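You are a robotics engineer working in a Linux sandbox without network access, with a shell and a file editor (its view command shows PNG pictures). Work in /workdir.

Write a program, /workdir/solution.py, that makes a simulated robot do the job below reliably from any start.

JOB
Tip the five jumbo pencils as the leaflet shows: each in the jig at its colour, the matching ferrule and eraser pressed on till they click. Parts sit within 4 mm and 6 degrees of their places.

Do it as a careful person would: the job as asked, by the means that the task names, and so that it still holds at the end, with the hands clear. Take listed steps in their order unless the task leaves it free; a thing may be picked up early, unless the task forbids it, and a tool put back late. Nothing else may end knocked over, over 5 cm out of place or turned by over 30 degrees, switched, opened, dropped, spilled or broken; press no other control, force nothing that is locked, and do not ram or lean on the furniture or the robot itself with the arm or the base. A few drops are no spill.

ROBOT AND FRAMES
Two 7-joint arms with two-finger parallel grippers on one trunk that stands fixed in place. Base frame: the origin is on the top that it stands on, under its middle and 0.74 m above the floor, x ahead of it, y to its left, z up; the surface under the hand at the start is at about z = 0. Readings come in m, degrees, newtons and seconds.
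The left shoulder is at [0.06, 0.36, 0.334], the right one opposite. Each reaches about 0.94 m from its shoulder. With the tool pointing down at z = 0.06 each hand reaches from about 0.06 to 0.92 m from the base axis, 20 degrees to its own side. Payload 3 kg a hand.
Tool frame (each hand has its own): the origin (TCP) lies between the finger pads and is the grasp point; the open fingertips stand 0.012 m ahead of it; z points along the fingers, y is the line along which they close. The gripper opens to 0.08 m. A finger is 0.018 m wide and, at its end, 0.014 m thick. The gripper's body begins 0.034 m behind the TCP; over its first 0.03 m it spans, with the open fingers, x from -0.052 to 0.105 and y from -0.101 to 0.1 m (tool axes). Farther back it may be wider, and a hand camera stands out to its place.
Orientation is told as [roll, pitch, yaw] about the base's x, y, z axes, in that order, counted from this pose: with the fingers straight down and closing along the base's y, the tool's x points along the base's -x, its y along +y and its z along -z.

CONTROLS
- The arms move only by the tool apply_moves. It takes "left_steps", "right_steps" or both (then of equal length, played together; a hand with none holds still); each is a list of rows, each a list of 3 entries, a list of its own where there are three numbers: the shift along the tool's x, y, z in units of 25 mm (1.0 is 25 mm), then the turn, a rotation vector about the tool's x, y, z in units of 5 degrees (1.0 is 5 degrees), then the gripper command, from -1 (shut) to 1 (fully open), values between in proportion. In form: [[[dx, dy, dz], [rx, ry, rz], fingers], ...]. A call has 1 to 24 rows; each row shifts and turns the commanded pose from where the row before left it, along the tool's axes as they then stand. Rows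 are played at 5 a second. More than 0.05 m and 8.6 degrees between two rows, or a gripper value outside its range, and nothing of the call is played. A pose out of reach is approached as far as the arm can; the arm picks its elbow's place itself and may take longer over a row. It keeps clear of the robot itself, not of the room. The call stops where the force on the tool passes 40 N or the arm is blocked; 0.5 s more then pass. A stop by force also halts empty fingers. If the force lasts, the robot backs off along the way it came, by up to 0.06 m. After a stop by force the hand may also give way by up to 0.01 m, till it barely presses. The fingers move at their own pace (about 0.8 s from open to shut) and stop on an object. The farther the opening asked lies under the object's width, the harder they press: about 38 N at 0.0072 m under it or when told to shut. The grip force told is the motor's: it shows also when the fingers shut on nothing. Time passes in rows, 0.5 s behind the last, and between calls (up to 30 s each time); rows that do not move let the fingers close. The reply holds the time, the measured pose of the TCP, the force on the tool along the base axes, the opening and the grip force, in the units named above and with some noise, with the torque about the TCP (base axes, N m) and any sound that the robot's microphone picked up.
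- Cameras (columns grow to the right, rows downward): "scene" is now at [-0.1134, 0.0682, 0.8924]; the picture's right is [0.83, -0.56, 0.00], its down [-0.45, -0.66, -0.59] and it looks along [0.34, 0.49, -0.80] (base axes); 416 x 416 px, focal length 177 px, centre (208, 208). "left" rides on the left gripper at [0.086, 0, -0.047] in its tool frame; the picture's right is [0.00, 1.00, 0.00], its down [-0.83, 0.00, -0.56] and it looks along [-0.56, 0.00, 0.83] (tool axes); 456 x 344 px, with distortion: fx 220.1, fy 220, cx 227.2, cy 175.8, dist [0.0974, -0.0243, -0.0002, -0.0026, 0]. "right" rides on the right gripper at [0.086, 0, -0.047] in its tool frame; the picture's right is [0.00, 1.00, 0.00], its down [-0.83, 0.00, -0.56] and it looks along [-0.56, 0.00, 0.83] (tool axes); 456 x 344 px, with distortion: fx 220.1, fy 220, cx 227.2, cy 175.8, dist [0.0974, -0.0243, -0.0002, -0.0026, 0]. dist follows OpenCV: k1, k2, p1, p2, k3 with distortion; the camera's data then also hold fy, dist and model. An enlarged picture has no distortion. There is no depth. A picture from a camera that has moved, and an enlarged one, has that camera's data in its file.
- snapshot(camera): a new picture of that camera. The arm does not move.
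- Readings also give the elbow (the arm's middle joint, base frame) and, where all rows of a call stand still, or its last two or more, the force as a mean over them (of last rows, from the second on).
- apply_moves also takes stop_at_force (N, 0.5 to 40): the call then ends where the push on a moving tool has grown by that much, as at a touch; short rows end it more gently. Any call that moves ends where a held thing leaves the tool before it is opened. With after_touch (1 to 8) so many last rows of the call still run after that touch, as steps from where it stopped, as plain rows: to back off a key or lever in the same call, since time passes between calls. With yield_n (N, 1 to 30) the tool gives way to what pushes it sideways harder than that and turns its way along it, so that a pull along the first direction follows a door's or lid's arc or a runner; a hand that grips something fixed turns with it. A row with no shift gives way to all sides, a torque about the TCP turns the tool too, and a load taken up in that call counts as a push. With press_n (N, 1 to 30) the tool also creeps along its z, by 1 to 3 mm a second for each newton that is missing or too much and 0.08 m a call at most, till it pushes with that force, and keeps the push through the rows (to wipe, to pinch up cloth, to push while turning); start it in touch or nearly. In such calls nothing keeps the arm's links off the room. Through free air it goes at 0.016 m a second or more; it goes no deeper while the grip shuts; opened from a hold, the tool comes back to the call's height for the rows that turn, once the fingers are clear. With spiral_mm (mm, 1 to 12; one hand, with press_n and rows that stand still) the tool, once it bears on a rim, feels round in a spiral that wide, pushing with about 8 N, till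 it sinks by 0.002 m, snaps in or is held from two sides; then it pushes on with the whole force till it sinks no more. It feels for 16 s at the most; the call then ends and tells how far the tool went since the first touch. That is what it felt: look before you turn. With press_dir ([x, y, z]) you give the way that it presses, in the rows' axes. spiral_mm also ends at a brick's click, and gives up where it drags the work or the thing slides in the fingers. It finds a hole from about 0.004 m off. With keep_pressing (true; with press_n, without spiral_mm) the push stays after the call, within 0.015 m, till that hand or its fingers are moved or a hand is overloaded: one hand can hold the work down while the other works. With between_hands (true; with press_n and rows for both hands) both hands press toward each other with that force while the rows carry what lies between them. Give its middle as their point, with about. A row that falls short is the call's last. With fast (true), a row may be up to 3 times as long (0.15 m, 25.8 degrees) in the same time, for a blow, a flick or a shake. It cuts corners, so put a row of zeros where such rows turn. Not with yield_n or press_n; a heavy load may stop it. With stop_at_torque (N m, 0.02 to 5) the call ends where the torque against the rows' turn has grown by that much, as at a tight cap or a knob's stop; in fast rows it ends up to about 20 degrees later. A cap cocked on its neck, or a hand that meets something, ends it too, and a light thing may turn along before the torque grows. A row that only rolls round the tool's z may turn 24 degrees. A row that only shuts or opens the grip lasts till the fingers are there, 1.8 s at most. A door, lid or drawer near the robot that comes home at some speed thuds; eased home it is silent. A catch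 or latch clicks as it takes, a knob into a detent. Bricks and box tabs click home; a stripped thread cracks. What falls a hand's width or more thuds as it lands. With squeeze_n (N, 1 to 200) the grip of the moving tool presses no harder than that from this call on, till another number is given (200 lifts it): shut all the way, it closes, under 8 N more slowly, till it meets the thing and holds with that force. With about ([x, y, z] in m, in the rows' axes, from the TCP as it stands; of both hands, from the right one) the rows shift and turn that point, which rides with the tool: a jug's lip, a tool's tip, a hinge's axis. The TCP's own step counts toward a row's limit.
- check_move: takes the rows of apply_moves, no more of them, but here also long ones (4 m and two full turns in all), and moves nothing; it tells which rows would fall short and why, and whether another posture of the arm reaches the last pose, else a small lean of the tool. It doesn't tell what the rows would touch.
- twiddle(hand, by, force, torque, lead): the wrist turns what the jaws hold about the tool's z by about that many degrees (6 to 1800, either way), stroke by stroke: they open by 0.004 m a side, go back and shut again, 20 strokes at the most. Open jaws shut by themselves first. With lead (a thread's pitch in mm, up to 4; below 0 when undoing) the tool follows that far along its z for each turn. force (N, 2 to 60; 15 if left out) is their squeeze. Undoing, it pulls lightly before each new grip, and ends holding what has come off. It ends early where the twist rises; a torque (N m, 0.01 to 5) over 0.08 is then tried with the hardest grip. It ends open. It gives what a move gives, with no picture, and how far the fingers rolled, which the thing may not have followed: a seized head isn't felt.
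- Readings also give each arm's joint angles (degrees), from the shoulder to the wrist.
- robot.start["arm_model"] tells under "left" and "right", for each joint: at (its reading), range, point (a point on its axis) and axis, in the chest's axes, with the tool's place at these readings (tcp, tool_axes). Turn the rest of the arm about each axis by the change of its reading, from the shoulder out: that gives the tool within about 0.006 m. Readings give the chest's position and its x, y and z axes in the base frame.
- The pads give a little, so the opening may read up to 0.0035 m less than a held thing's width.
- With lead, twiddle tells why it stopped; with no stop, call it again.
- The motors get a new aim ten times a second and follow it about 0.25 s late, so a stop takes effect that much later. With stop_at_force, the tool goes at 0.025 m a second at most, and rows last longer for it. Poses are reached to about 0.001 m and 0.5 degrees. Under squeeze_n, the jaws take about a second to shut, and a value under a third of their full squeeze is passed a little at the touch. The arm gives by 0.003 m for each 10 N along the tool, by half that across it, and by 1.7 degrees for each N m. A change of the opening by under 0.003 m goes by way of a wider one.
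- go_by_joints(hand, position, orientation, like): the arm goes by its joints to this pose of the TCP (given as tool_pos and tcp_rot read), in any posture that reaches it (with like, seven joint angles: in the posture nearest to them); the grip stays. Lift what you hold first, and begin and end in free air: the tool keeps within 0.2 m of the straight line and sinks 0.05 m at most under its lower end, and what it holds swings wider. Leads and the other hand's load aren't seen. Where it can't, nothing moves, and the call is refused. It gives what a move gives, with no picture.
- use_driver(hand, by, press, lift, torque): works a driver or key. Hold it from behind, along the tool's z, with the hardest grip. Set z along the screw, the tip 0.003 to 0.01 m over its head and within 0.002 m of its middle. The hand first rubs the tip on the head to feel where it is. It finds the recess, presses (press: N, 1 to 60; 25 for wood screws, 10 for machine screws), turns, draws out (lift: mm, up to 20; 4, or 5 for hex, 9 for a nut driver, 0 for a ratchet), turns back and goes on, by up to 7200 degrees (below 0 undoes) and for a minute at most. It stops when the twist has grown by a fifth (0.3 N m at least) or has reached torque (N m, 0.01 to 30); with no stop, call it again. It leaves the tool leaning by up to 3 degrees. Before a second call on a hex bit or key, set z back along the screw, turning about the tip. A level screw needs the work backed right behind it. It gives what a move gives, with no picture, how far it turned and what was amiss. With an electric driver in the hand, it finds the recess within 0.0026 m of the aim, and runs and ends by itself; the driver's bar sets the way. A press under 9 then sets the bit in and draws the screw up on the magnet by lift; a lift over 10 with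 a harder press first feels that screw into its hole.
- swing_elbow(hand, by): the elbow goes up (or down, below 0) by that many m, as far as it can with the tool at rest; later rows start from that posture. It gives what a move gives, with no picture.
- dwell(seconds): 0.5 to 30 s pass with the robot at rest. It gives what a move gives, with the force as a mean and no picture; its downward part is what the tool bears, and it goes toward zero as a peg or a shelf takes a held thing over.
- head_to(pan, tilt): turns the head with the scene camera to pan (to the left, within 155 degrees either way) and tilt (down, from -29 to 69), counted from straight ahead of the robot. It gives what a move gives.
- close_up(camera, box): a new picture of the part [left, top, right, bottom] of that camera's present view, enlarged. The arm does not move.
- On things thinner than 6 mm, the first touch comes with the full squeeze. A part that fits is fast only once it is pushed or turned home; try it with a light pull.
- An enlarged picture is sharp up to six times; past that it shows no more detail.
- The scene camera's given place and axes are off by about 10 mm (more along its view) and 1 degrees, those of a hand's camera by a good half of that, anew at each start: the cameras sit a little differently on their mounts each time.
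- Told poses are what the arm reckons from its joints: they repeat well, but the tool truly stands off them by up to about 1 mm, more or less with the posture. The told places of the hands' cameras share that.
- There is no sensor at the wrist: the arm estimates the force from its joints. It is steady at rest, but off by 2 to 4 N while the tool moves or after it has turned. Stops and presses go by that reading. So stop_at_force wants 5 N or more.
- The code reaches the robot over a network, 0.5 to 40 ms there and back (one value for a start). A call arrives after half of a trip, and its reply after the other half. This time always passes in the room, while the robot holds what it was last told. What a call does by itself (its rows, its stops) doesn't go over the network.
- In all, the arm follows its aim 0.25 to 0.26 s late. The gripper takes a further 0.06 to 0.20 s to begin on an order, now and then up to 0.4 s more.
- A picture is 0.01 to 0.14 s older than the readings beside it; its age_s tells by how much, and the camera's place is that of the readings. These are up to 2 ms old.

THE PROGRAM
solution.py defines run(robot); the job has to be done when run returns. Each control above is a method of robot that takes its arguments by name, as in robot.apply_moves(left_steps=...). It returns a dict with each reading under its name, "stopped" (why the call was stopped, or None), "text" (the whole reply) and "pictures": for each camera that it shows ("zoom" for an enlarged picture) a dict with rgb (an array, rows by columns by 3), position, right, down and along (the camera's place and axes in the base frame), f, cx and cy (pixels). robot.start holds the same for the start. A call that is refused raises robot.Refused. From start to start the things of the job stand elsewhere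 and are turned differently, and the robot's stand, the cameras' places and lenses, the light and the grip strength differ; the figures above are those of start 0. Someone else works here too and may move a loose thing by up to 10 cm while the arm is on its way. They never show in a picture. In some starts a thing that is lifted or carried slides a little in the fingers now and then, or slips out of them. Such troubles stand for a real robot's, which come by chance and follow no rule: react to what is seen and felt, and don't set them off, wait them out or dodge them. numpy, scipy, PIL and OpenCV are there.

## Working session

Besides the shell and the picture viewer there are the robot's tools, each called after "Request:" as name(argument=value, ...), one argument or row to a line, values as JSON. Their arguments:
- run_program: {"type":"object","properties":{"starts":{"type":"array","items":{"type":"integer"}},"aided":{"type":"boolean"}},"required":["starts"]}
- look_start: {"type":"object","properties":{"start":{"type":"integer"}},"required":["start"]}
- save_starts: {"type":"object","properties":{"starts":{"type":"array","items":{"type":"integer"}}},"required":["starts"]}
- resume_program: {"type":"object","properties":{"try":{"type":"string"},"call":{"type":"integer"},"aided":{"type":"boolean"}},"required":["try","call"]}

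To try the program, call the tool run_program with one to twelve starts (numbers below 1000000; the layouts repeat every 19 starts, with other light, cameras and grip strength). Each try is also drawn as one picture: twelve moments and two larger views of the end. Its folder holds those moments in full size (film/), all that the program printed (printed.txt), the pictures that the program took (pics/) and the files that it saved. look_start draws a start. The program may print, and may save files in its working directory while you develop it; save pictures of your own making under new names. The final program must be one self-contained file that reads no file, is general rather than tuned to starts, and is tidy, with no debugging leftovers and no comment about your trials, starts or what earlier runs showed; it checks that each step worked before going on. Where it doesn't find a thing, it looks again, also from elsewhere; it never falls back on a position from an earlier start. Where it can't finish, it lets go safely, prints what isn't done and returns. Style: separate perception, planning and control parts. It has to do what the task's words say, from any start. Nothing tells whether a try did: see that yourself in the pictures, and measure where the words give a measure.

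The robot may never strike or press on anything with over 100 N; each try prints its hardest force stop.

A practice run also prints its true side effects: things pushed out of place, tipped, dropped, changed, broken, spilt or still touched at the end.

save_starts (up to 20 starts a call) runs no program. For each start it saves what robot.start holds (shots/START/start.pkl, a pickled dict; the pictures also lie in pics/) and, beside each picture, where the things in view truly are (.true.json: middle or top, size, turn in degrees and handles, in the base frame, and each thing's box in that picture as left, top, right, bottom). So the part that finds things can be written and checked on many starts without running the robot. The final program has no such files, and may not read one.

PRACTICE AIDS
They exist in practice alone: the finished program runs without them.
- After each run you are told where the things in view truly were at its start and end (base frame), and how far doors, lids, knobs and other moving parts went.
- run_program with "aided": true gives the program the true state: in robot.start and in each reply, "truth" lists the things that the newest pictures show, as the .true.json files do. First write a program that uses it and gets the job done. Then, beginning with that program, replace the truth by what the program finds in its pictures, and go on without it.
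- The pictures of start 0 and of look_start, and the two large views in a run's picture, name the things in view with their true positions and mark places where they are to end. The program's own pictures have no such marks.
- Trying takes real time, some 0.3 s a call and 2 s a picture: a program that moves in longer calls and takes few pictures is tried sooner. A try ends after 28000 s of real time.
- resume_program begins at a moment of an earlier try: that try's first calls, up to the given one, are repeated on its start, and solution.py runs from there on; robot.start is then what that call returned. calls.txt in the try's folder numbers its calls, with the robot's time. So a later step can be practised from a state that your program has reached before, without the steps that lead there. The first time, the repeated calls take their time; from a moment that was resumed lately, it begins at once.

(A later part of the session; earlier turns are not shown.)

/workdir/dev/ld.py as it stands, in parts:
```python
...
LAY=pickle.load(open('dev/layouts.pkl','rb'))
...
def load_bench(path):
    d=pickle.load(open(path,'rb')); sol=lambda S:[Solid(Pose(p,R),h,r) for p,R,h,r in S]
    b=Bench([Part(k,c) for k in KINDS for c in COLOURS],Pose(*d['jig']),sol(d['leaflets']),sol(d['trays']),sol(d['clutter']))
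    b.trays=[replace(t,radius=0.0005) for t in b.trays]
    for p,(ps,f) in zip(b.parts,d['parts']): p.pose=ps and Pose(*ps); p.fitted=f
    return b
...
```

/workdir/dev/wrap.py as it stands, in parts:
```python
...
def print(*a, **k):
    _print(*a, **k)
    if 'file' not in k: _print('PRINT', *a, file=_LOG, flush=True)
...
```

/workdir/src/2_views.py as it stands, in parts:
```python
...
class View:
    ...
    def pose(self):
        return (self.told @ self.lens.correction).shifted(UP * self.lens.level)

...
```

```bash
cd /workdir && cat dev/ld.py dev/wrap.py dev/drop.py dev/miss.py dev/t21.py dev/t8.py dev/ev.py dev/l.sh; ls runs | tail -50; df -h . | tail -1
```

```text
import glob,pickle,sys,time
for _f in sorted(glob.glob('src/*.py')): exec(compile(open(_f).read(),_f,'exec'))
LAY=pickle.load(open('dev/layouts.pkl','rb'))
def load(path,corr=True,pick=None):
    D=pickle.load(open(path+'/views.pkl','rb')); D=pick(D) if pick else D; L={'left':Lens(),'right':Lens()}; out=[]
    for d in D:
        l=Lens() if corr else L[d['side']]; l.gains=d['gains']
        if corr: l.correction=Pose(*d['corr']); l.level=d.get('level',0)
        v=View(cv2.imdecode(d['png'],1),d['f'],d['centre'],Pose(*d['told']),l,d['opening']); v.d=d; out.append(v)
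    return out
def show(ims,cols,scale=1.0,gamma=1.0):
    h=max(i.shape[0] for i in ims); w=max(i.shape[1] for i in ims); rows=-(-len(ims)//cols); o=np.zeros((rows*h,cols*w,3),np.uint8)
    for k,i in enumerate(ims):
        if i.ndim==2: i=np.dstack([i]*3)
        o[k//cols*h:k//cols*h+i.shape[0],k%cols*w:k%cols*w+i.shape[1]]=i
    o=(255*(o/255.)**gamma).astype(np.uint8)
    cv2.imwrite('pics/m.png',cv2.resize(o,None,fx=scale,fy=scale,interpolation=cv2.INTER_AREA)[...,::-1])
PAL=dict(red=(255,0,0),wood=(160,110,60),yellow=(255,255,0),green=(0,255,0),blue=(0,90,255),purple=(220,0,255))
def paint(v):
    o=v.rgb//3
    for c,m in v.masks.items(): o[m]=PAL[c]
    return o
def loadcal(path):
    V=load(path,False); rough=find_jig([v for v in V if v.d['tag']=='survey'])
    for side in('right','left'):
        vs=[v for v in V if v.d['side']==side and v.d['tag'] in('survey','cal')]; j=calibrate(vs[0].lens,vs,[v for v in V if v.d['side']==side and v.d['tag'] in('survey','first','fingers')],rough)
    return V,j
def load14(s):
    V=load('runs/014_start%d'%s,False); p,R,L=pickle.load(open('dev/cal14.pkl','rb'))[s]
    for v in V: c=L[v.d['side']]; v.lens.correction=Pose(c[0],c[1]); v.lens.level=c[2]
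    return [v for v in V if v.d['tag']=='survey'],Bench([Part(k,c) for k in(PENCIL,FERRULE,ERASER) for c in COLOURS],Pose(p,R))
TN={'pencil':'jumbo pencil','ferrule':'ferrule','eraser':'eraser plug'}
def draw_bench(V,b):
    top=TopView(V); w=[top._layer(v,v.unhidden,0.01) for v in V]
    im=(sum(top._layer(v,v.rgb,0.01)*x[...,None] for v,x in zip(V,w))/np.maximum(sum(w),1)[...,None]).astype(np.uint8)
    for S,col in((b.leaflets,(255,0,0)),(b.trays+b.jig_solids(),(0,255,0)),(b.clutter,(0,255,255)),([p.solid() for p in b.parts if p.pose is not None],(255,255,255))):
        for s in S:
            cs=contours(top.cover([s],0)); cv2.polylines(im,cs,True,col)
            if S is b.clutter: cv2.putText(im,'%d'%(s.top*1000),tuple(cs[0][0].tolist()),0,0.35,col)
    return im[30:380]
def score(b,T):
    out=[]
    for p in b.parts:
        if p.pose is None: out.append(str(p)+' MISSING'); continue
        t=min([t for t in T if t['name']==TN[p.kind.name]],key=lambda t:np.linalg.norm(t['centre']-p.middle))
        out.append('%s%s %.1f/%d%s'%(p.colour[0],p.kind.name[0],np.linalg.norm(t['centre']-p.middle)*1000,getattr(p,'match',0)*100,('' if p.upright else 'L')+('!' if p.upright==(t['tilt']>45) else '')))
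    return ' '.join(out)
def draw_fit(v,kind,colour,pose,span=(-1,1),size=300,pad=0.012):
    P=pose.apply(np.outer(np.clip(span,0,kind.length),UP)); px=v.project(P); c=px.mean(0); h=np.abs(px-c).max()+pad*v.f/v.depth(P).min(); k=size/2/h
    M=np.array([[k,0,size/2-k*c[0]],[0,k,size/2-k*c[1]]]); im=cv2.warpAffine(np.clip(v.rgb*v.lens.gains,0,255).astype(np.uint8),M,(size,size))
    for _e in find_edges([v],kind,colour,pose,span,0.003):
        pts,n,off=_e.points,_e.normals,_e.offsets
        W=pose.apply(pts); a=v.project(W); e=a+n*(off*v.f/v.depth(W))[:,None]
        for p,q in zip(a,e):
            cv2.circle(im,tuple((M@np.r_[p,1]).round().astype(int).tolist()),0,(255,255,255))
            if np.isfinite(q[0]): cv2.circle(im,tuple((M@np.r_[q,1]).round().astype(int).tolist()),1,(0,255,255))
    return im

def load_bench(path):
    d=pickle.load(open(path,'rb')); sol=lambda S:[Solid(Pose(p,R),h,r) for p,R,h,r in S]
    b=Bench([Part(k,c) for k in KINDS for c in COLOURS],Pose(*d['jig']),sol(d['leaflets']),sol(d['trays']),sol(d['clutter']))
    b.trays=[replace(t,radius=0.0005) for t in b.trays]
    for p,(ps,f) in zip(b.parts,d['parts']): p.pose=ps and Pose(*ps); p.fitted=f
    return b
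KN={k.name:k for k in KINDS}

def terr(v,kind,pose):
    T=[t for t in v.d['truth'] or [] if t['name']==TN[kind.name]]
    if not T: return np.full(3,np.nan),None
    m=pose.apply(UP*kind.length/2); t=min(T,key=lambda t:np.linalg.norm(t['centre']-m)); side=v.tool.R[:,1]
    return ((m-t['centre'])@np.column_stack([np.cross(UP,side),side,UP])*1000).round(1),t

def survey_of(path,n):
    def pick(D):
        calls=sorted({d['call'] for d in D if d['tag']=='survey'}); return [d for d in D if d['tag']=='survey' and d['call']==calls[n-1]]
    return load(path,True,pick)


# ---- development wrapper (not part of the final program) ----
import pickle, time, traceback, sys
_LOG = open('o.txt', 'w'); _DUMP = []; _TRUTH = {}; _STATE = {}; _LAST = {}
def say(*a):
    print(*[np.round(x, 4).tolist() if isinstance(x, (np.ndarray, float)) else x for x in a], file=_LOG, flush=True)
def dump(v, tag, **more):
    _DUMP.append(dict(png=cv2.imencode('.png', v.rgb)[1], f=v.f, centre=v.centre, told=(v.told.p, v.told.R), opening=v.opening,
                      side=_LAST.get('camera'), gains=v.lens.gains, corr=(v.lens.correction.p, v.lens.correction.R), level=v.lens.level, tag=tag, call=_LAST.get('n'),
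                      truth=_LAST.get('truth'), st=dict(_STATE), **more))
class _Proxy:
    def __init__(s, r): s._r = r; s.start = r.start; s.Refused = r.Refused; _LAST['n'] = 0
    def __getattr__(s, name):
        fn = getattr(s._r, name)
        def call(**kw):
            _LAST['n'] += 1
            try: rep = fn(**kw)
            except s._r.Refused as e:
                say('   #%d' % _LAST['n'], name, 'REFUSED', e, kw if name != 'apply_moves' else ''); raise
            if name == 'close_up':
                tr = rep.get('truth'); _LAST['camera'] = kw['camera']
                _LAST['truth'] = tr['things'] if isinstance(tr, dict) else tr
            elif name == 'check_move':
                if 'every row' not in rep['text']: say('   check', rep['text'][:300])
            else:
                _STATE.update({k: v for k, v in rep.items() if k not in ('pictures', 'truth', 'text')})
                h = kw.get('hand') or ('left' if 'left_steps' in kw else 'right')
                extra = [l for l in rep['text'].split('\n') if l.split(':')[0] not in s.start and 'joints allow' not in l and 'mean force' not in l]
                opts = {k: v for k, v in kw.items() if k in ('stop_at_force', 'press_n', 'spiral_mm')}
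                if 'like' in kw: opts = dict(dq=round(float(np.abs(np.subtract(kw['like'], rep[h + '_joint angles'])).max()), 1))
                say('   #%d' % _LAST['n'], name[:2], h[0], rep['time'], rep[h + '_tool_pos'], rep[h + '_tcp_rot'], 'q', [round(x) for x in rep[h + '_joint angles']], 'F', rep[h + '_force'], rep[h + '_opening'], opts or '', rep['stopped'] or '', extra or '')
            return rep
        return call
_TN = {'pencil': 'jumbo pencil', 'ferrule': 'ferrule', 'eraser': 'eraser plug'}
_print = print
def print(*a, **k):
    _print(*a, **k)
    if 'file' not in k: _print('PRINT', *a, file=_LOG, flush=True)
def _pr(p): return None if p is None else (p.p, p.R)
def _truth_err(kind, pose, axes):
    T = [t for t in _LAST.get('truth') or [] if t['name'] == _TN[kind.name]]
    if not T: return ''
    m = pose.apply(UP * kind.length / 2); t = min(T, key=lambda t: np.linalg.norm(t['centre'] - m))
    side = axes[:, 1]; e = (m - t['centre']) @ np.column_stack([np.cross(UP, side), side, UP])
    return 'err %s tilt %.1f/%s' % (np.round(e * 1000, 1).tolist(), angle_between(pose.R[:, 2], UP), t.get('tilt'))
_fit_rod = fit_rod
def fit_rod(views, kind, colour, guess, leeway, span=(-1, 1)):
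    s = _fit_rod(views, kind, colour, guess, leeway, span)
    if views[-1].size[0] < 1000:
        v = views[-1]
        if not hasattr(v, 'n'):
            v.n = len(_DUMP); dump(v, 'held' if leeway is HELD else 'look', kind=kind.name, colour=colour, guess=_pr(guess), fit=_pr(s.pose), span=span)
        d = (s.pose.apply(UP * np.clip(span, 0, kind.length).mean()) - guess.apply(UP * np.clip(span, 0, kind.length).mean())) @ v.tool.R
        say('  fit v%d n%d' % (v.n, len(views)), colour, kind.name, 'HELD' if leeway is HELD else '', 'match %.2f' % s.match, 'moved', np.round(d * 1000, 1), _truth_err(kind, s.pose, v.tool.R), '| guess', _truth_err(kind, guess, v.tool.R))
    return s
_read_bench = read_bench
def read_bench(views, bench):
    for v in views: dump(v, 'survey')
    out = _read_bench(views, bench)
    sol = lambda S: [(s.pose.p, s.pose.R, s.half, s.radius) for s in S]
    _LAST['nb'] = _LAST.get('nb', 0) + 1
    pickle.dump(dict(jig=_pr(bench.jig), parts=[(_pr(p.pose), p.fitted) for p in bench.parts], leaflets=sol(bench.leaflets), trays=sol(bench.trays), clutter=sol(bench.clutter)), open('bench%d.pkl' % _LAST['nb'], 'wb'))
    say('BENCH', '; '.join('%s%s %s%s' % (p.colour[0], p.kind.name[0], 'MISSING' if p.pose is None else np.round(p.middle, 3).tolist(), '' if p.pose is None or p.upright else 'L') for p in bench.parts), 'seated', len(out))
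    return out
def _traced(name, fn):
    def call(self, *a, **k):
        say('>', name, *[getattr(x, 'side', x) for x in a if isinstance(x, (Arm, Part))], 'cpu', round(time.process_time()))
        try: return fn(self, *a, **k)
        except Mishap as m:
            if not hasattr(m, 'said'): m.said = say('!! MISHAP in', name, m)
            raise
    return call
for _n in ('pick', 'mount', 'set_down', 'look_again', 'calibrate', 'survey', 'stand_back'):
    if hasattr(Job, _n): setattr(Job, _n, _traced(_n, getattr(Job, _n)))
_next_move = Planner.next_move
def _nm(self, due):
    t = time.process_time(); m = _next_move(self, due)
    say('PLAN', m.part, m.side, 'cost %.1f' % m.cost, 'place', m.places and m.places[0].p, 'askew' * bool(is_askew(m.grip)), 'cpu %.1f' % (time.process_time() - t))
    return m
Planner.next_move = _nm
_glide = Arm.glide
def _gl(self, goal, step=0.02, **o):
    before = self.tool.p; _glide(self, goal, step, **o)
    if step < 0.01: say('   edge off', np.round((self.tool.p - goal.p) * 1000, 1), 'was', np.round((before - goal.p) * 1000, 1))
Arm.glide = _gl
_real_run = run
def run(robot):
    t0 = time.time()
    try: _real_run(_Proxy(robot))
    except Exception:
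        say(traceback.format_exc()); print('CRASH', traceback.format_exc()[-300:])
    finally:
        say('END real', round(time.time() - t0), 'cpu', round(time.process_time()), 'sim', _STATE.get('time'))
        pickle.dump(_DUMP, open('views.pkl', 'wb'))
_look_again = Job.look_again
def _la(self, wider=0.0):
    _LAST['looks'] = _LAST.get('looks', 0) + 1
    if _LAST['looks'] > 8 or max(self.setbacks.values(), default=0) > 3: raise RuntimeError('dev abort')
    return _look_again(self, wider)
Job.look_again = _la

# ---- practice only: let things fall on purpose, to exercise the recovery
_carry = Job.carry; _DR = {}
def _c(self, arm, goals):
    if not _DR:
        r = _DR['r'] = np.random.default_rng(int(arm._camera['rgb'].sum())); _DR['n'] = Counter()
        _DR['at'] = {('pencil', int(r.integers(1, 6))), (str(r.choice(['ferrule', 'eraser'])), int(r.integers(2, 6)))}
    k = arm.load.part.kind.name; _DR['n'][k] += 1
    if (k, _DR['n'][k]) in _DR['at']:
        room = self.planner.room(arm.side, self.bench.solids(), arm.opening, arm.load)
        d = best_descent(self.planner.room(arm.side, self.bench.solids()), goals, arm.load.grip)
        route = [arm.joints] + room.route(arm.joints, d.hover); t = float(np.clip(_DR['r'].uniform(-0.2, 1.1), 0, 0.999)) * (len(route) - 1); i = int(t)
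        arm.follow(route[1:i + 1] + [route[i] + (t - i) * (route[i + 1] - route[i])])
        print('DROP', arm.load.part, arm.tool.p.round(2)); arm.set_fingers(0.02); arm.set_fingers(0); self.watch_load(arm)
    return _carry(self, arm, goals)
Job.carry = _c


# ---- practice only: aim badly on purpose, to exercise the search for the seat
_insert = Job.insert; _MS = {'r': np.random.default_rng(), 'seen': set()}
def _lu(self, arm, aim):
    if arm.load.part not in _MS['seen'] and _MS['r'].random() < (0.7 if arm.load.part.kind is PENCIL else 0.2):
        e = turn(UP, _MS['r'].uniform(0, 360)) @ X * _MS['r'].uniform(0.0018, 0.0035); aim = aim + e
        say('MISS', arm.load.part, np.round(e * 1000, 1), 'pitch', round(angle_between(arm.tool.R[:, 2], -UP)))
    _MS['seen'].add(arm.load.part)
    return _insert(self, arm, aim)
Job.insert = _lu
# offline perception on the first survey of runs: t21.py RUN...
exec(open('dev/ld.py').read())
for r in sys.argv[1:]:
    V=survey_of('runs/'+r,1); s=int(r.split('start')[1]); b=Bench([Part(k,c) for k in KINDS for c in COLOURS],find_jig(V))
    read_bench(V,b); T=[t for v in V for t in v.d['truth'] or []]+list(LAY[s%19])
    print(r,b.jig.p.round(2),score(b,T).replace('/0',''),len(b.leaflets),len(b.trays),len(b.clutter),flush=True)
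    sol=lambda S:[(s.pose.p,s.pose.R,s.half,s.radius) for s in S]; pr=lambda p:p and (p.p,p.R)
    pickle.dump(dict(jig=pr(b.jig),parts=[(pr(p.pose),p.fitted) for p in b.parts],leaflets=sol(b.leaflets),trays=sol(b.trays),clutter=sol(b.clutter)),open('dev/bench%d.pkl'%s,'wb'))
    cv2.imwrite('/tmp/b%d.png'%s,draw_bench(V,b))
exec(open('dev/ld.py').read())
import os
Bench.loose_parts=lambda s:[p for p in s.parts if p.pose is not None and not p.fitted]
st=pickle.load(open(glob.glob('shots/*/start.pkl')[0],'rb'))
M={s:ArmModel(st['arm_model'][s],st['chest position']) for s in('left','right')}
def yp(t):
    e=Rotation.from_matrix(t.R@TOOL_DOWN).as_euler('xyz',degrees=True); return '%d/%d'%(round(e[2]),round(e[1]))
def pl(m): return best_descent(P.room(m.side,b.solids([m.part]),opening_for(m.grip)),m.places,m.grip).tool@m.grip
for s in sys.argv[1:]:
    if s.isdigit():
        f='dev/bench%s.pkl'%s
        if not os.path.exists(f):
            V,b=load14(int(s)); t=time.time(); read_bench(V,b); print(s,round(time.time()-t),score(b,LAY[int(s)%19]))
            sol=lambda S:[(s.pose.p,s.pose.R,s.half,s.radius) for s in S]; pr=lambda p:p and (p.p,p.R)
            pickle.dump(dict(jig=pr(b.jig),parts=[(pr(p.pose),p.fitted) for p in b.parts],leaflets=sol(b.leaflets),trays=sol(b.trays),clutter=sol(b.clutter)),open(f,'wb'))
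    else: f=s
    b=load_bench(f); P=Planner(b,M); out=[]; t0=time.time()
    for p in b.loose_parts(): p.sense=-int(p.stacked)
    while b.loose_parts():
        L=b.loose_parts(); due=[p for p in L if p.kind is L[0].kind]
        try: m=P.next_move(due)
        except Mishap as e: out.append('FAIL '+str(e)); m=None; p=due[0]
        else:
            p=m.part; out.append('%s%s:%s %s %.1f%s'%(p.colour[0],p.kind.name[0],m.side[0].upper(),yp(m.descent.tool),m.cost,'' if not m.places else '->ASIDE%s%s'%(pl(m).p[:2].round(2),'askew'*bool(is_askew(m.grip)))))
        if m and m.places: p.pose=pl(m)
        elif m and not p.upright and not p.sense and p.kind is not PENCIL: p.pose=b.seat(p); p.sense=-1
        else: p.pose=b.seat(p); p.fitted=True
    print(s,'%ds'%(time.time()-t0),', '.join(out),flush=True)
import sys,re
for r in sys.argv[1:]:
    out=[]; n=0; last=None
    for i,l in enumerate(open('runs/%s/o.txt'%r),1):
        m=re.match(r'\s+#(\d+)',l)
        if m: n=m.group(1)
        t=None
        if l.startswith('PLAN'):
            w=l.split(); t='%s%s:%s%s%s'%(w[1][0],w[2][0],w[3][0].upper(),w[5],'' if w[7]=='None' else '>aside')
        elif l.startswith('PRINT'): t='{L%d %s}'%(i,re.sub('the |Setback: |arm |; nothing moved','',l[6:].strip())[:42])
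        elif l.startswith('END'): t=l.strip()
        if t:
            k=re.sub(r'L\d+ ','',t)
            if 'no way to grip' in k and any(k[1:] in o for o in out[-3:]): continue
            out.append(t)
    print(r,' '.join(out[:70]),out[-1] if len(out)>70 else '')
#!/bin/sh
# l.sh RUN from to [width]
sed -n "$2,$3p" runs/$1/o.txt | sed 's/| guess err/|g/; s/, /,/g; s/stop_at_force/saf/; s/^ *//' | if [ -z "$Q" ]; then sed 's/ q \[[^]]*\]//'; else cat; fi | cut -c1-${4:-175}
021_start38
021_start39
021_start40
021_start43
021_start46
021_start51
022_start57
022_start58
022_start59
022_start60
022_start62
022_start70
023_start63
023_start64
023_start66
023_start67
023_start68
023_start69
024_start63
024_start64
024_start66
024_start67
024_start68
024_start69
024_start71
024_start73
024_start74
024_start75
025_start74
026_start14
026_start16
026_start3
027_start74
028_start63
028_start66
028_start67
028_start68
028_start69
028_start71
028_start73
028_start74
029_start74
030_start34
030_start57
030_start58
030_start62
030_start68
030_start70
030_start74
030_start75
/dev/vda        252G  8.8G   73G  11% /
```

```bash
cd /workdir && cat > dev/t30.py <<'E'
exec(open('dev/ld.py').read())
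for k in range(19):
    T=LAY[k]; j=[t for t in T if 'jig' in t['name']]; L=[t for t in T if 'leaflet' in t['name'] or 'card' in t['name']]
    print(k,[np.round(t['centre'][:2],2).tolist() for t in j],[(t['name'][:12],np.round(t['centre'][:2],2).tolist(),t.get('turn',t.get('yaw'))) for t in L])
E
python dev/t30.py; ls runs/030_start75 runs/028_start63; du -sh runs/030_start75/views.pkl
```

```text
0 [] [('leaflet', [0.6, 0.47], -98.0), ('leaflet', [0.61, -0.12], -90.0)]
1 [] [('leaflet', [0.61, 0.08], -88.0), ('leaflet', [0.61, -0.57], -90.0)]
2 [] [('leaflet', [0.54, 0.1], -94.0), ('leaflet', [0.56, -0.57], -90.0)]
3 [] [('leaflet', [0.57, 0.16], -97.0), ('leaflet', [0.61, -0.52], -90.0)]
4 [] [('leaflet', [0.53, -0.02], -89.0), ('leaflet', [0.61, -0.67], -90.0)]
5 [] [('leaflet', [0.58, 0.06], -89.0), ('leaflet', [0.61, -0.62], -90.0)]
6 [] [('leaflet', [0.61, -0.52], -90.0), ('leaflet', [0.59, -0.05], -81.0)]
7 [] [('leaflet', [0.61, -0.22], -90.0), ('leaflet', [0.57, 0.42], -94.0)]
8 [] [('leaflet', [0.6, -0.13], -89.0)]
9 [] [('leaflet', [0.6, -0.14], -88.0)]
10 [] [('leaflet', [0.53, 0.01], -92.0), ('leaflet', [0.56, -0.62], -90.0)]
11 [] [('leaflet', [0.61, -0.57], -90.0), ('leaflet', [0.6, -0.02], -92.0)]
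12 [] [('leaflet', [0.61, -0.52], -90.0), ('leaflet', [0.61, 0.02], -95.0)]
13 [] [('leaflet', [0.51, 0.14], -84.0), ('leaflet', [0.61, -0.57], -90.0)]
14 [] [('leaflet', [0.53, 0.1], -89.0), ('leaflet', [0.61, -0.62], -90.0)]
15 [] [('leaflet', [0.56, 0.14], -89.0), ('leaflet', [0.56, -0.57], -90.0)]
16 [] [('leaflet', [0.6, -0.04], -86.0)]
17 [] [('leaflet', [0.59, 0.08], -92.0)]
18 [] [('leaflet', [0.6, 0.03], -88.0), ('leaflet', [0.61, -0.67], -90.0)]
runs/028_start63:
bench1.pkl
bench2.pkl
calls.txt
film
film.png
o.txt
pics
printed.txt
solution.py
views.pkl

runs/030_start75:
bench1.pkl
bench2.pkl
bench3.pkl
bench4.pkl
bench5.pkl
bench6.pkl
calls.txt
film
film.png
o.txt
pics
printed.txt
solution.py
views.pkl
121M	runs/030_start75/views.pkl
```

```bash
cd /workdir && cat > dev/t30.py <<'E'
exec(open('dev/ld.py').read())
seen=set()
for f in sorted(glob.glob('runs/02[1-9]*/bench*.pkl')+glob.glob('runs/03*/bench*.pkl')):
    b=load_bench(f); s=int(f.split('start')[1].split('/')[0])%19
    L=[(b.leaflets[i].pose.p+b.leaflets[i+1].pose.p)/2 for i in range(0,len(b.leaflets),2)]
    T=[np.array(t['centre']) for t in LAY[s] if t['name']=='leaflet']
    e=[min(np.linalg.norm((l-t)[:2]) for t in T) for l in L]
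    if s not in seen or max(e)>0.03: print(s,f[5:],b.jig.p[:2].round(2),[l[:2].round(2).tolist() for l in L],np.round(e,3))
    seen.add(s)
E
python dev/t30.py
```

```text
0 021_start38/bench1.pkl [0.31 0.47] [[0.6, 0.47], [0.61, -0.12]] [0.003 0.002]
1 021_start39/bench1.pkl [0.31 0.02] [[0.61, 0.08], [0.61, -0.57]] [0.007 0.002]
2 021_start40/bench1.pkl [0.26 0.02] [[0.54, 0.1], [0.56, -0.57]] [0.001 0.004]
2 021_start40/bench18.pkl [0.26 0.02] [[0.56, -0.58], [0.54, 0.11], [0.79, 0.48]] [0.006 0.011 0.463]
2 021_start40/bench3.pkl [0.26 0.02] [[0.56, -0.58], [0.54, 0.11], [0.79, 0.48]] [0.006 0.011 0.457]
5 021_start43/bench1.pkl [ 0.31 -0.03] [[0.59, 0.06], [0.61, -0.62]] [0.004 0.002]
8 021_start46/bench1.pkl [ 0.31 -0.13] [[0.61, -0.13], [0.61, -0.72], [0.28, 0.36]] [0.004 0.593 0.587]
8 021_start46/bench2.pkl [ 0.31 -0.13] [[0.61, -0.13], [0.61, -0.72], [0.28, 0.36]] [0.004 0.593 0.588]
13 021_start51/bench1.pkl [0.3  0.02] [[0.84, 0.37], [0.51, 0.15], [0.61, -0.57]] [0.407 0.002 0.003]
13 021_start51/bench10.pkl [0.3  0.02] [[0.51, 0.14], [0.61, -0.57], [0.84, 0.44]] [0.002 0.005 0.446]
13 021_start51/bench11.pkl [0.3  0.02] [[0.51, 0.14], [0.61, -0.57], [0.84, 0.41]] [0.002 0.004 0.43 ]
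13 021_start51/bench12.pkl [0.3  0.02] [[0.84, 0.39], [0.51, 0.14], [0.61, -0.57]] [0.42  0.002 0.004]
13 021_start51/bench13.pkl [0.3  0.02] [[0.51, 0.14], [0.84, 0.32], [0.61, -0.57]] [0.002 0.382 0.004]
13 021_start51/bench14.pkl [0.3  0.02] [[0.84, 0.4], [0.51, 0.14], [0.61, -0.57]] [0.424 0.002 0.004]
13 021_start51/bench15.pkl [0.3  0.02] [[0.84, 0.39], [0.51, 0.14], [0.61, -0.57]] [0.42  0.002 0.004]
13 021_start51/bench16.pkl [0.3  0.02] [[0.51, 0.14], [0.61, -0.57], [0.84, 0.44]] [0.002 0.004 0.446]
13 021_start51/bench17.pkl [0.3  0.02] [[0.51, 0.14], [0.61, -0.57], [0.84, 0.35]] [0.003 0.005 0.394]
13 021_start51/bench18.pkl [0.3  0.02] [[0.51, 0.14], [0.61, -0.57], [0.84, 0.44]] [0.002 0.004 0.445]
13 021_start51/bench19.pkl [0.3  0.02] [[0.51, 0.14], [0.61, -0.57], [0.84, 0.35]] [0.002 0.004 0.393]
13 021_start51/bench2.pkl [0.3  0.02] [[0.84, 0.4], [0.51, 0.14], [0.61, -0.57]] [0.422 0.002 0.004]
13 021_start51/bench20.pkl [0.3  0.02] [[0.51, 0.14], [0.84, 0.39], [0.61, -0.57]] [0.002 0.417 0.005]
13 021_start51/bench21.pkl [0.3  0.02] [[0.51, 0.14], [0.84, 0.34], [0.61, -0.57]] [0.003 0.389 0.005]
13 021_start51/bench22.pkl [0.3  0.02] [[0.84, 0.31], [0.51, 0.14], [0.61, -0.57]] [0.374 0.002 0.004]
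13 021_start51/bench23.pkl [0.3  0.02] [[0.51, 0.14], [0.61, -0.57], [0.84, 0.4]] [0.002 0.004 0.421]
13 021_start51/bench24.pkl [0.3  0.02] [[0.51, 0.14], [0.61, -0.57], [0.84, 0.41]] [0.002 0.004 0.431]
13 021_start51/bench25.pkl [0.3  0.02] [[0.51, 0.14], [0.84, 0.35], [0.61, -0.57]] [0.002 0.392 0.004]
13 021_start51/bench26.pkl [0.3  0.02] [[0.51, 0.14], [0.61, -0.57], [0.84, 0.44]] [0.002 0.004 0.445]
13 021_start51/bench27.pkl [0.3  0.02] [[0.51, 0.14], [0.84, 0.39], [0.61, -0.58]] [0.002 0.421 0.005]
13 021_start51/bench28.pkl [0.3  0.02] [[0.51, 0.14], [0.61, -0.57], [0.84, 0.42]] [0.002 0.004 0.432]
13 021_start51/bench29.pkl [0.3  0.02] [[0.51, 0.14], [0.84, 0.31], [0.61, -0.57]] [0.002 0.374 0.004]
13 021_start51/bench3.pkl [0.3  0.02] [[0.84, 0.38], [0.51, 0.14], [0.61, -0.57]] [0.414 0.002 0.004]
13 021_start51/bench30.pkl [0.3  0.02] [[0.51, 0.14], [0.61, -0.57], [0.84, 0.41]] [0.002 0.004 0.428]
13 021_start51/bench31.pkl [0.3  0.02] [[0.51, 0.14], [0.84, 0.31], [0.61, -0.57]] [0.002 0.374 0.004]
13 021_start51/bench32.pkl [0.3  0.02] [[0.51, 0.14], [0.84, 0.31], [0.61, -0.58]] [0.003 0.376 0.005]
13 021_start51/bench33.pkl [0.3  0.02] [[0.84, 0.31], [0.51, 0.14], [0.61, -0.57]] [0.376 0.002 0.003]
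13 021_start51/bench34.pkl [0.3  0.02] [[0.51, 0.14], [0.61, -0.57], [0.84, 0.35]] [0.002 0.004 0.392]
13 021_start51/bench35.pkl [0.3  0.02] [[0.51, 0.14], [0.84, 0.4], [0.61, -0.57]] [0.002 0.422 0.005]
13 021_start51/bench36.pkl [0.3  0.02] [[0.51, 0.14], [0.61, -0.57], [0.84, 0.36]] [0.002 0.004 0.397]
13 021_start51/bench37.pkl [0.3  0.02] [[0.51, 0.14], [0.61, -0.57], [0.84, 0.35]] [0.002 0.005 0.393]
13 021_start51/bench4.pkl [0.3  0.02] [[0.51, 0.14], [0.61, -0.57], [0.84, 0.36]] [0.002 0.004 0.397]
13 021_start51/bench5.pkl [0.3  0.02] [[0.51, 0.14], [0.61, -0.57], [0.84, 0.36]] [0.002 0.004 0.396]
13 021_start51/bench6.pkl [0.3  0.02] [[0.51, 0.14], [0.61, -0.57], [0.84, 0.44]] [0.002 0.004 0.445]
13 021_start51/bench7.pkl [0.3  0.02] [[0.51, 0.14], [0.84, 0.4], [0.61, -0.57]] [0.002 0.42  0.004]
13 021_start51/bench8.pkl [0.3  0.02] [[0.84, 0.31], [0.51, 0.14], [0.61, -0.57], [0.67, 0.61]] [0.376 0.002 0.004 0.494]
13 021_start51/bench9.pkl [0.3  0.02] [[0.51, 0.14], [0.61, -0.57], [0.84, 0.4]] [0.002 0.004 0.421]
3 022_start60/bench1.pkl [0.3  0.07] [[0.57, 0.16], [0.61, -0.52]] [0.003 0.002]
13 022_start70/bench1.pkl [0.31 0.02] [[0.51, 0.15], [0.61, -0.57], [0.77, 0.38]] [0.005 0.003 0.353]
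13 022_start70/bench2.pkl [0.31 0.02] [[0.51, 0.15], [0.61, -0.57], [0.77, 0.38]] [0.004 0.004 0.354]
13 022_start70/bench3.pkl [0.31 0.02] [[0.51, 0.15], [0.61, -0.57], [0.77, 0.38]] [0.004 0.004 0.355]
13 022_start70/bench4.pkl [0.31 0.02] [[0.51, 0.15], [0.61, -0.57], [0.77, 0.38]] [0.004 0.002 0.354]
13 022_start70/bench5.pkl [0.31 0.02] [[0.51, 0.15], [0.61, -0.57], [0.77, 0.38]] [0.004 0.003 0.353]
13 022_start70/bench6.pkl [0.31 0.02] [[0.51, 0.15], [0.61, -0.57], [0.77, 0.38]] [0.004 0.004 0.354]
13 022_start70/bench7.pkl [0.31 0.02] [[0.51, 0.15], [0.61, -0.57], [0.77, 0.39]] [0.004 0.004 0.359]
6 024_start63/bench1.pkl [0.3  0.07] [[0.59, -0.06], [0.61, -0.53]] [0.006 0.007]
7 024_start64/bench1.pkl [0.3  0.37] [[0.57, 0.42], [0.61, -0.22]] [0.002 0.002]
10 024_start67/bench1.pkl [ 0.25 -0.03] [[0.53, 0.01], [0.56, -0.62]] [0.002 0.004]
16 024_start73/bench1.pkl [ 0.31 -0.03] [[0.6, -0.04], [0.61, -0.62]] [0.002 0.587]
17 024_start74/bench1.pkl [ 0.31 -0.03] [[0.59, 0.08], [0.61, -0.62]] [0.004 0.701]
17 024_start74/bench2.pkl [ 0.31 -0.03] [[0.59, 0.08], [0.61, -0.62]] [0.005 0.7  ]
17 024_start74/bench3.pkl [ 0.31 -0.03] [[0.59, 0.07], [0.61, -0.62]] [0.004 0.702]
17 024_start74/bench4.pkl [ 0.31 -0.03] [[0.59, 0.08], [0.61, -0.62]] [0.004 0.702]
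17 024_start74/bench5.pkl [ 0.31 -0.03] [[0.59, 0.08], [0.61, -0.62]] [0.003 0.701]
9 028_start66/bench1.pkl [ 0.31 -0.03] [[0.6, -0.14], [0.61, -0.62]] [0.005 0.479]
9 028_start66/bench2.pkl [ 0.31 -0.03] [[0.6, -0.14], [0.61, -0.62]] [0.005 0.479]
11 028_start68/bench1.pkl [0.3  0.02] [[0.6, -0.02], [0.61, -0.57]] [0.001 0.004]
12 028_start69/bench1.pkl [0.31 0.07] [[0.61, 0.01], [0.61, -0.52]] [0.004 0.004]
14 028_start71/bench1.pkl [ 0.3  -0.03] [[0.53, 0.11], [0.61, -0.62], [0.73, 0.4]] [0.005 0.004 0.359]
14 028_start71/bench2.pkl [ 0.3  -0.03] [[0.53, 0.11], [0.61, -0.62], [0.73, 0.38]] [0.006 0.003 0.344]
16 028_start73/bench1.pkl [ 0.31 -0.03] [[0.6, -0.04], [0.61, -0.62]] [0.002 0.587]
16 028_start73/bench2.pkl [ 0.31 -0.03] [[0.6, -0.04], [0.61, -0.62]] [0.002 0.586]
16 028_start73/bench3.pkl [ 0.31 -0.03] [[0.6, -0.04], [0.61, -0.62]] [0.002 0.586]
17 028_start74/bench1.pkl [ 0.31 -0.03] [[0.59, 0.08], [0.61, -0.62]] [0.003 0.702]
17 028_start74/bench2.pkl [ 0.31 -0.03] [[0.59, 0.08], [0.61, -0.62]] [0.004 0.7  ]
17 028_start74/bench3.pkl [ 0.31 -0.03] [[0.59, 0.08], [0.61, -0.62]] [0.003 0.7  ]
15 030_start34/bench1.pkl [0.26 0.02] [[0.57, 0.14], [0.56, -0.57], [0.81, 0.38]] [0.004 0.005 0.345]
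15 030_start34/bench2.pkl [0.26 0.02] [[0.57, 0.14], [0.56, -0.57], [0.81, 0.37]] [0.004 0.005 0.342]
15 030_start34/bench3.pkl [0.26 0.02] [[0.57, 0.14], [0.56, -0.57], [0.81, 0.37]] [0.004 0.005 0.342]
15 030_start34/bench4.pkl [0.26 0.02] [[0.57, 0.14], [0.56, -0.58], [0.81, 0.37]] [0.004 0.005 0.342]
1 030_start58/bench3.pkl [0.3  0.02] [[0.61, -0.58], [0.61, 0.08], [0.45, -0.89]] [0.006 0.003 0.361]
5 030_start62/bench6.pkl [ 0.3  -0.03] [[0.61, -0.63], [0.59, 0.06], [0.82, 0.34]] [0.009 0.002 0.373]
13 030_start70/bench1.pkl [0.31 0.02] [[0.51, 0.15], [0.61, -0.57], [0.77, 0.38]] [0.005 0.002 0.354]
13 030_start70/bench2.pkl [0.31 0.02] [[0.51, 0.15], [0.61, -0.57], [0.77, 0.38]] [0.004 0.004 0.355]
13 030_start70/bench3.pkl [0.31 0.02] [[0.51, 0.15], [0.61, -0.57], [0.77, 0.38]] [0.004 0.004 0.357]
13 030_start70/bench4.pkl [0.31 0.02] [[0.51, 0.15], [0.61, -0.57], [0.77, 0.38]] [0.004 0.004 0.354]
13 030_start70/bench5.pkl [0.31 0.02] [[0.51, 0.15], [0.61, -0.57], [0.77, 0.38]] [0.004 0.004 0.354]
17 030_start74/bench1.pkl [ 0.31 -0.03] [[0.59, 0.08], [0.61, -0.62]] [0.004 0.7  ]
17 030_start74/bench2.pkl [ 0.31 -0.03] [[0.59, 0.08], [0.61, -0.62]] [0.003 0.702]
17 030_start74/bench3.pkl [ 0.31 -0.03] [[0.59, 0.08], [0.61, -0.62]] [0.003 0.702]
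17 030_start74/bench4.pkl [ 0.31 -0.03] [[0.59, 0.08], [0.61, -0.62]] [0.005 0.7  ]
18 030_start75/bench1.pkl [ 0.31 -0.08] [[0.61, 0.02], [0.61, -0.67], [0.28, 0.35]] [0.004 0.005 0.459]
18 030_start75/bench2.pkl [ 0.31 -0.08] [[0.61, 0.03], [0.61, -0.67], [0.28, 0.35]] [0.004 0.004 0.46 ]
18 030_start75/bench4.pkl [ 0.31 -0.08] [[0.61, 0.03], [0.61, -0.67], [0.28, 0.36]] [0.003 0.004 0.46 ]
```

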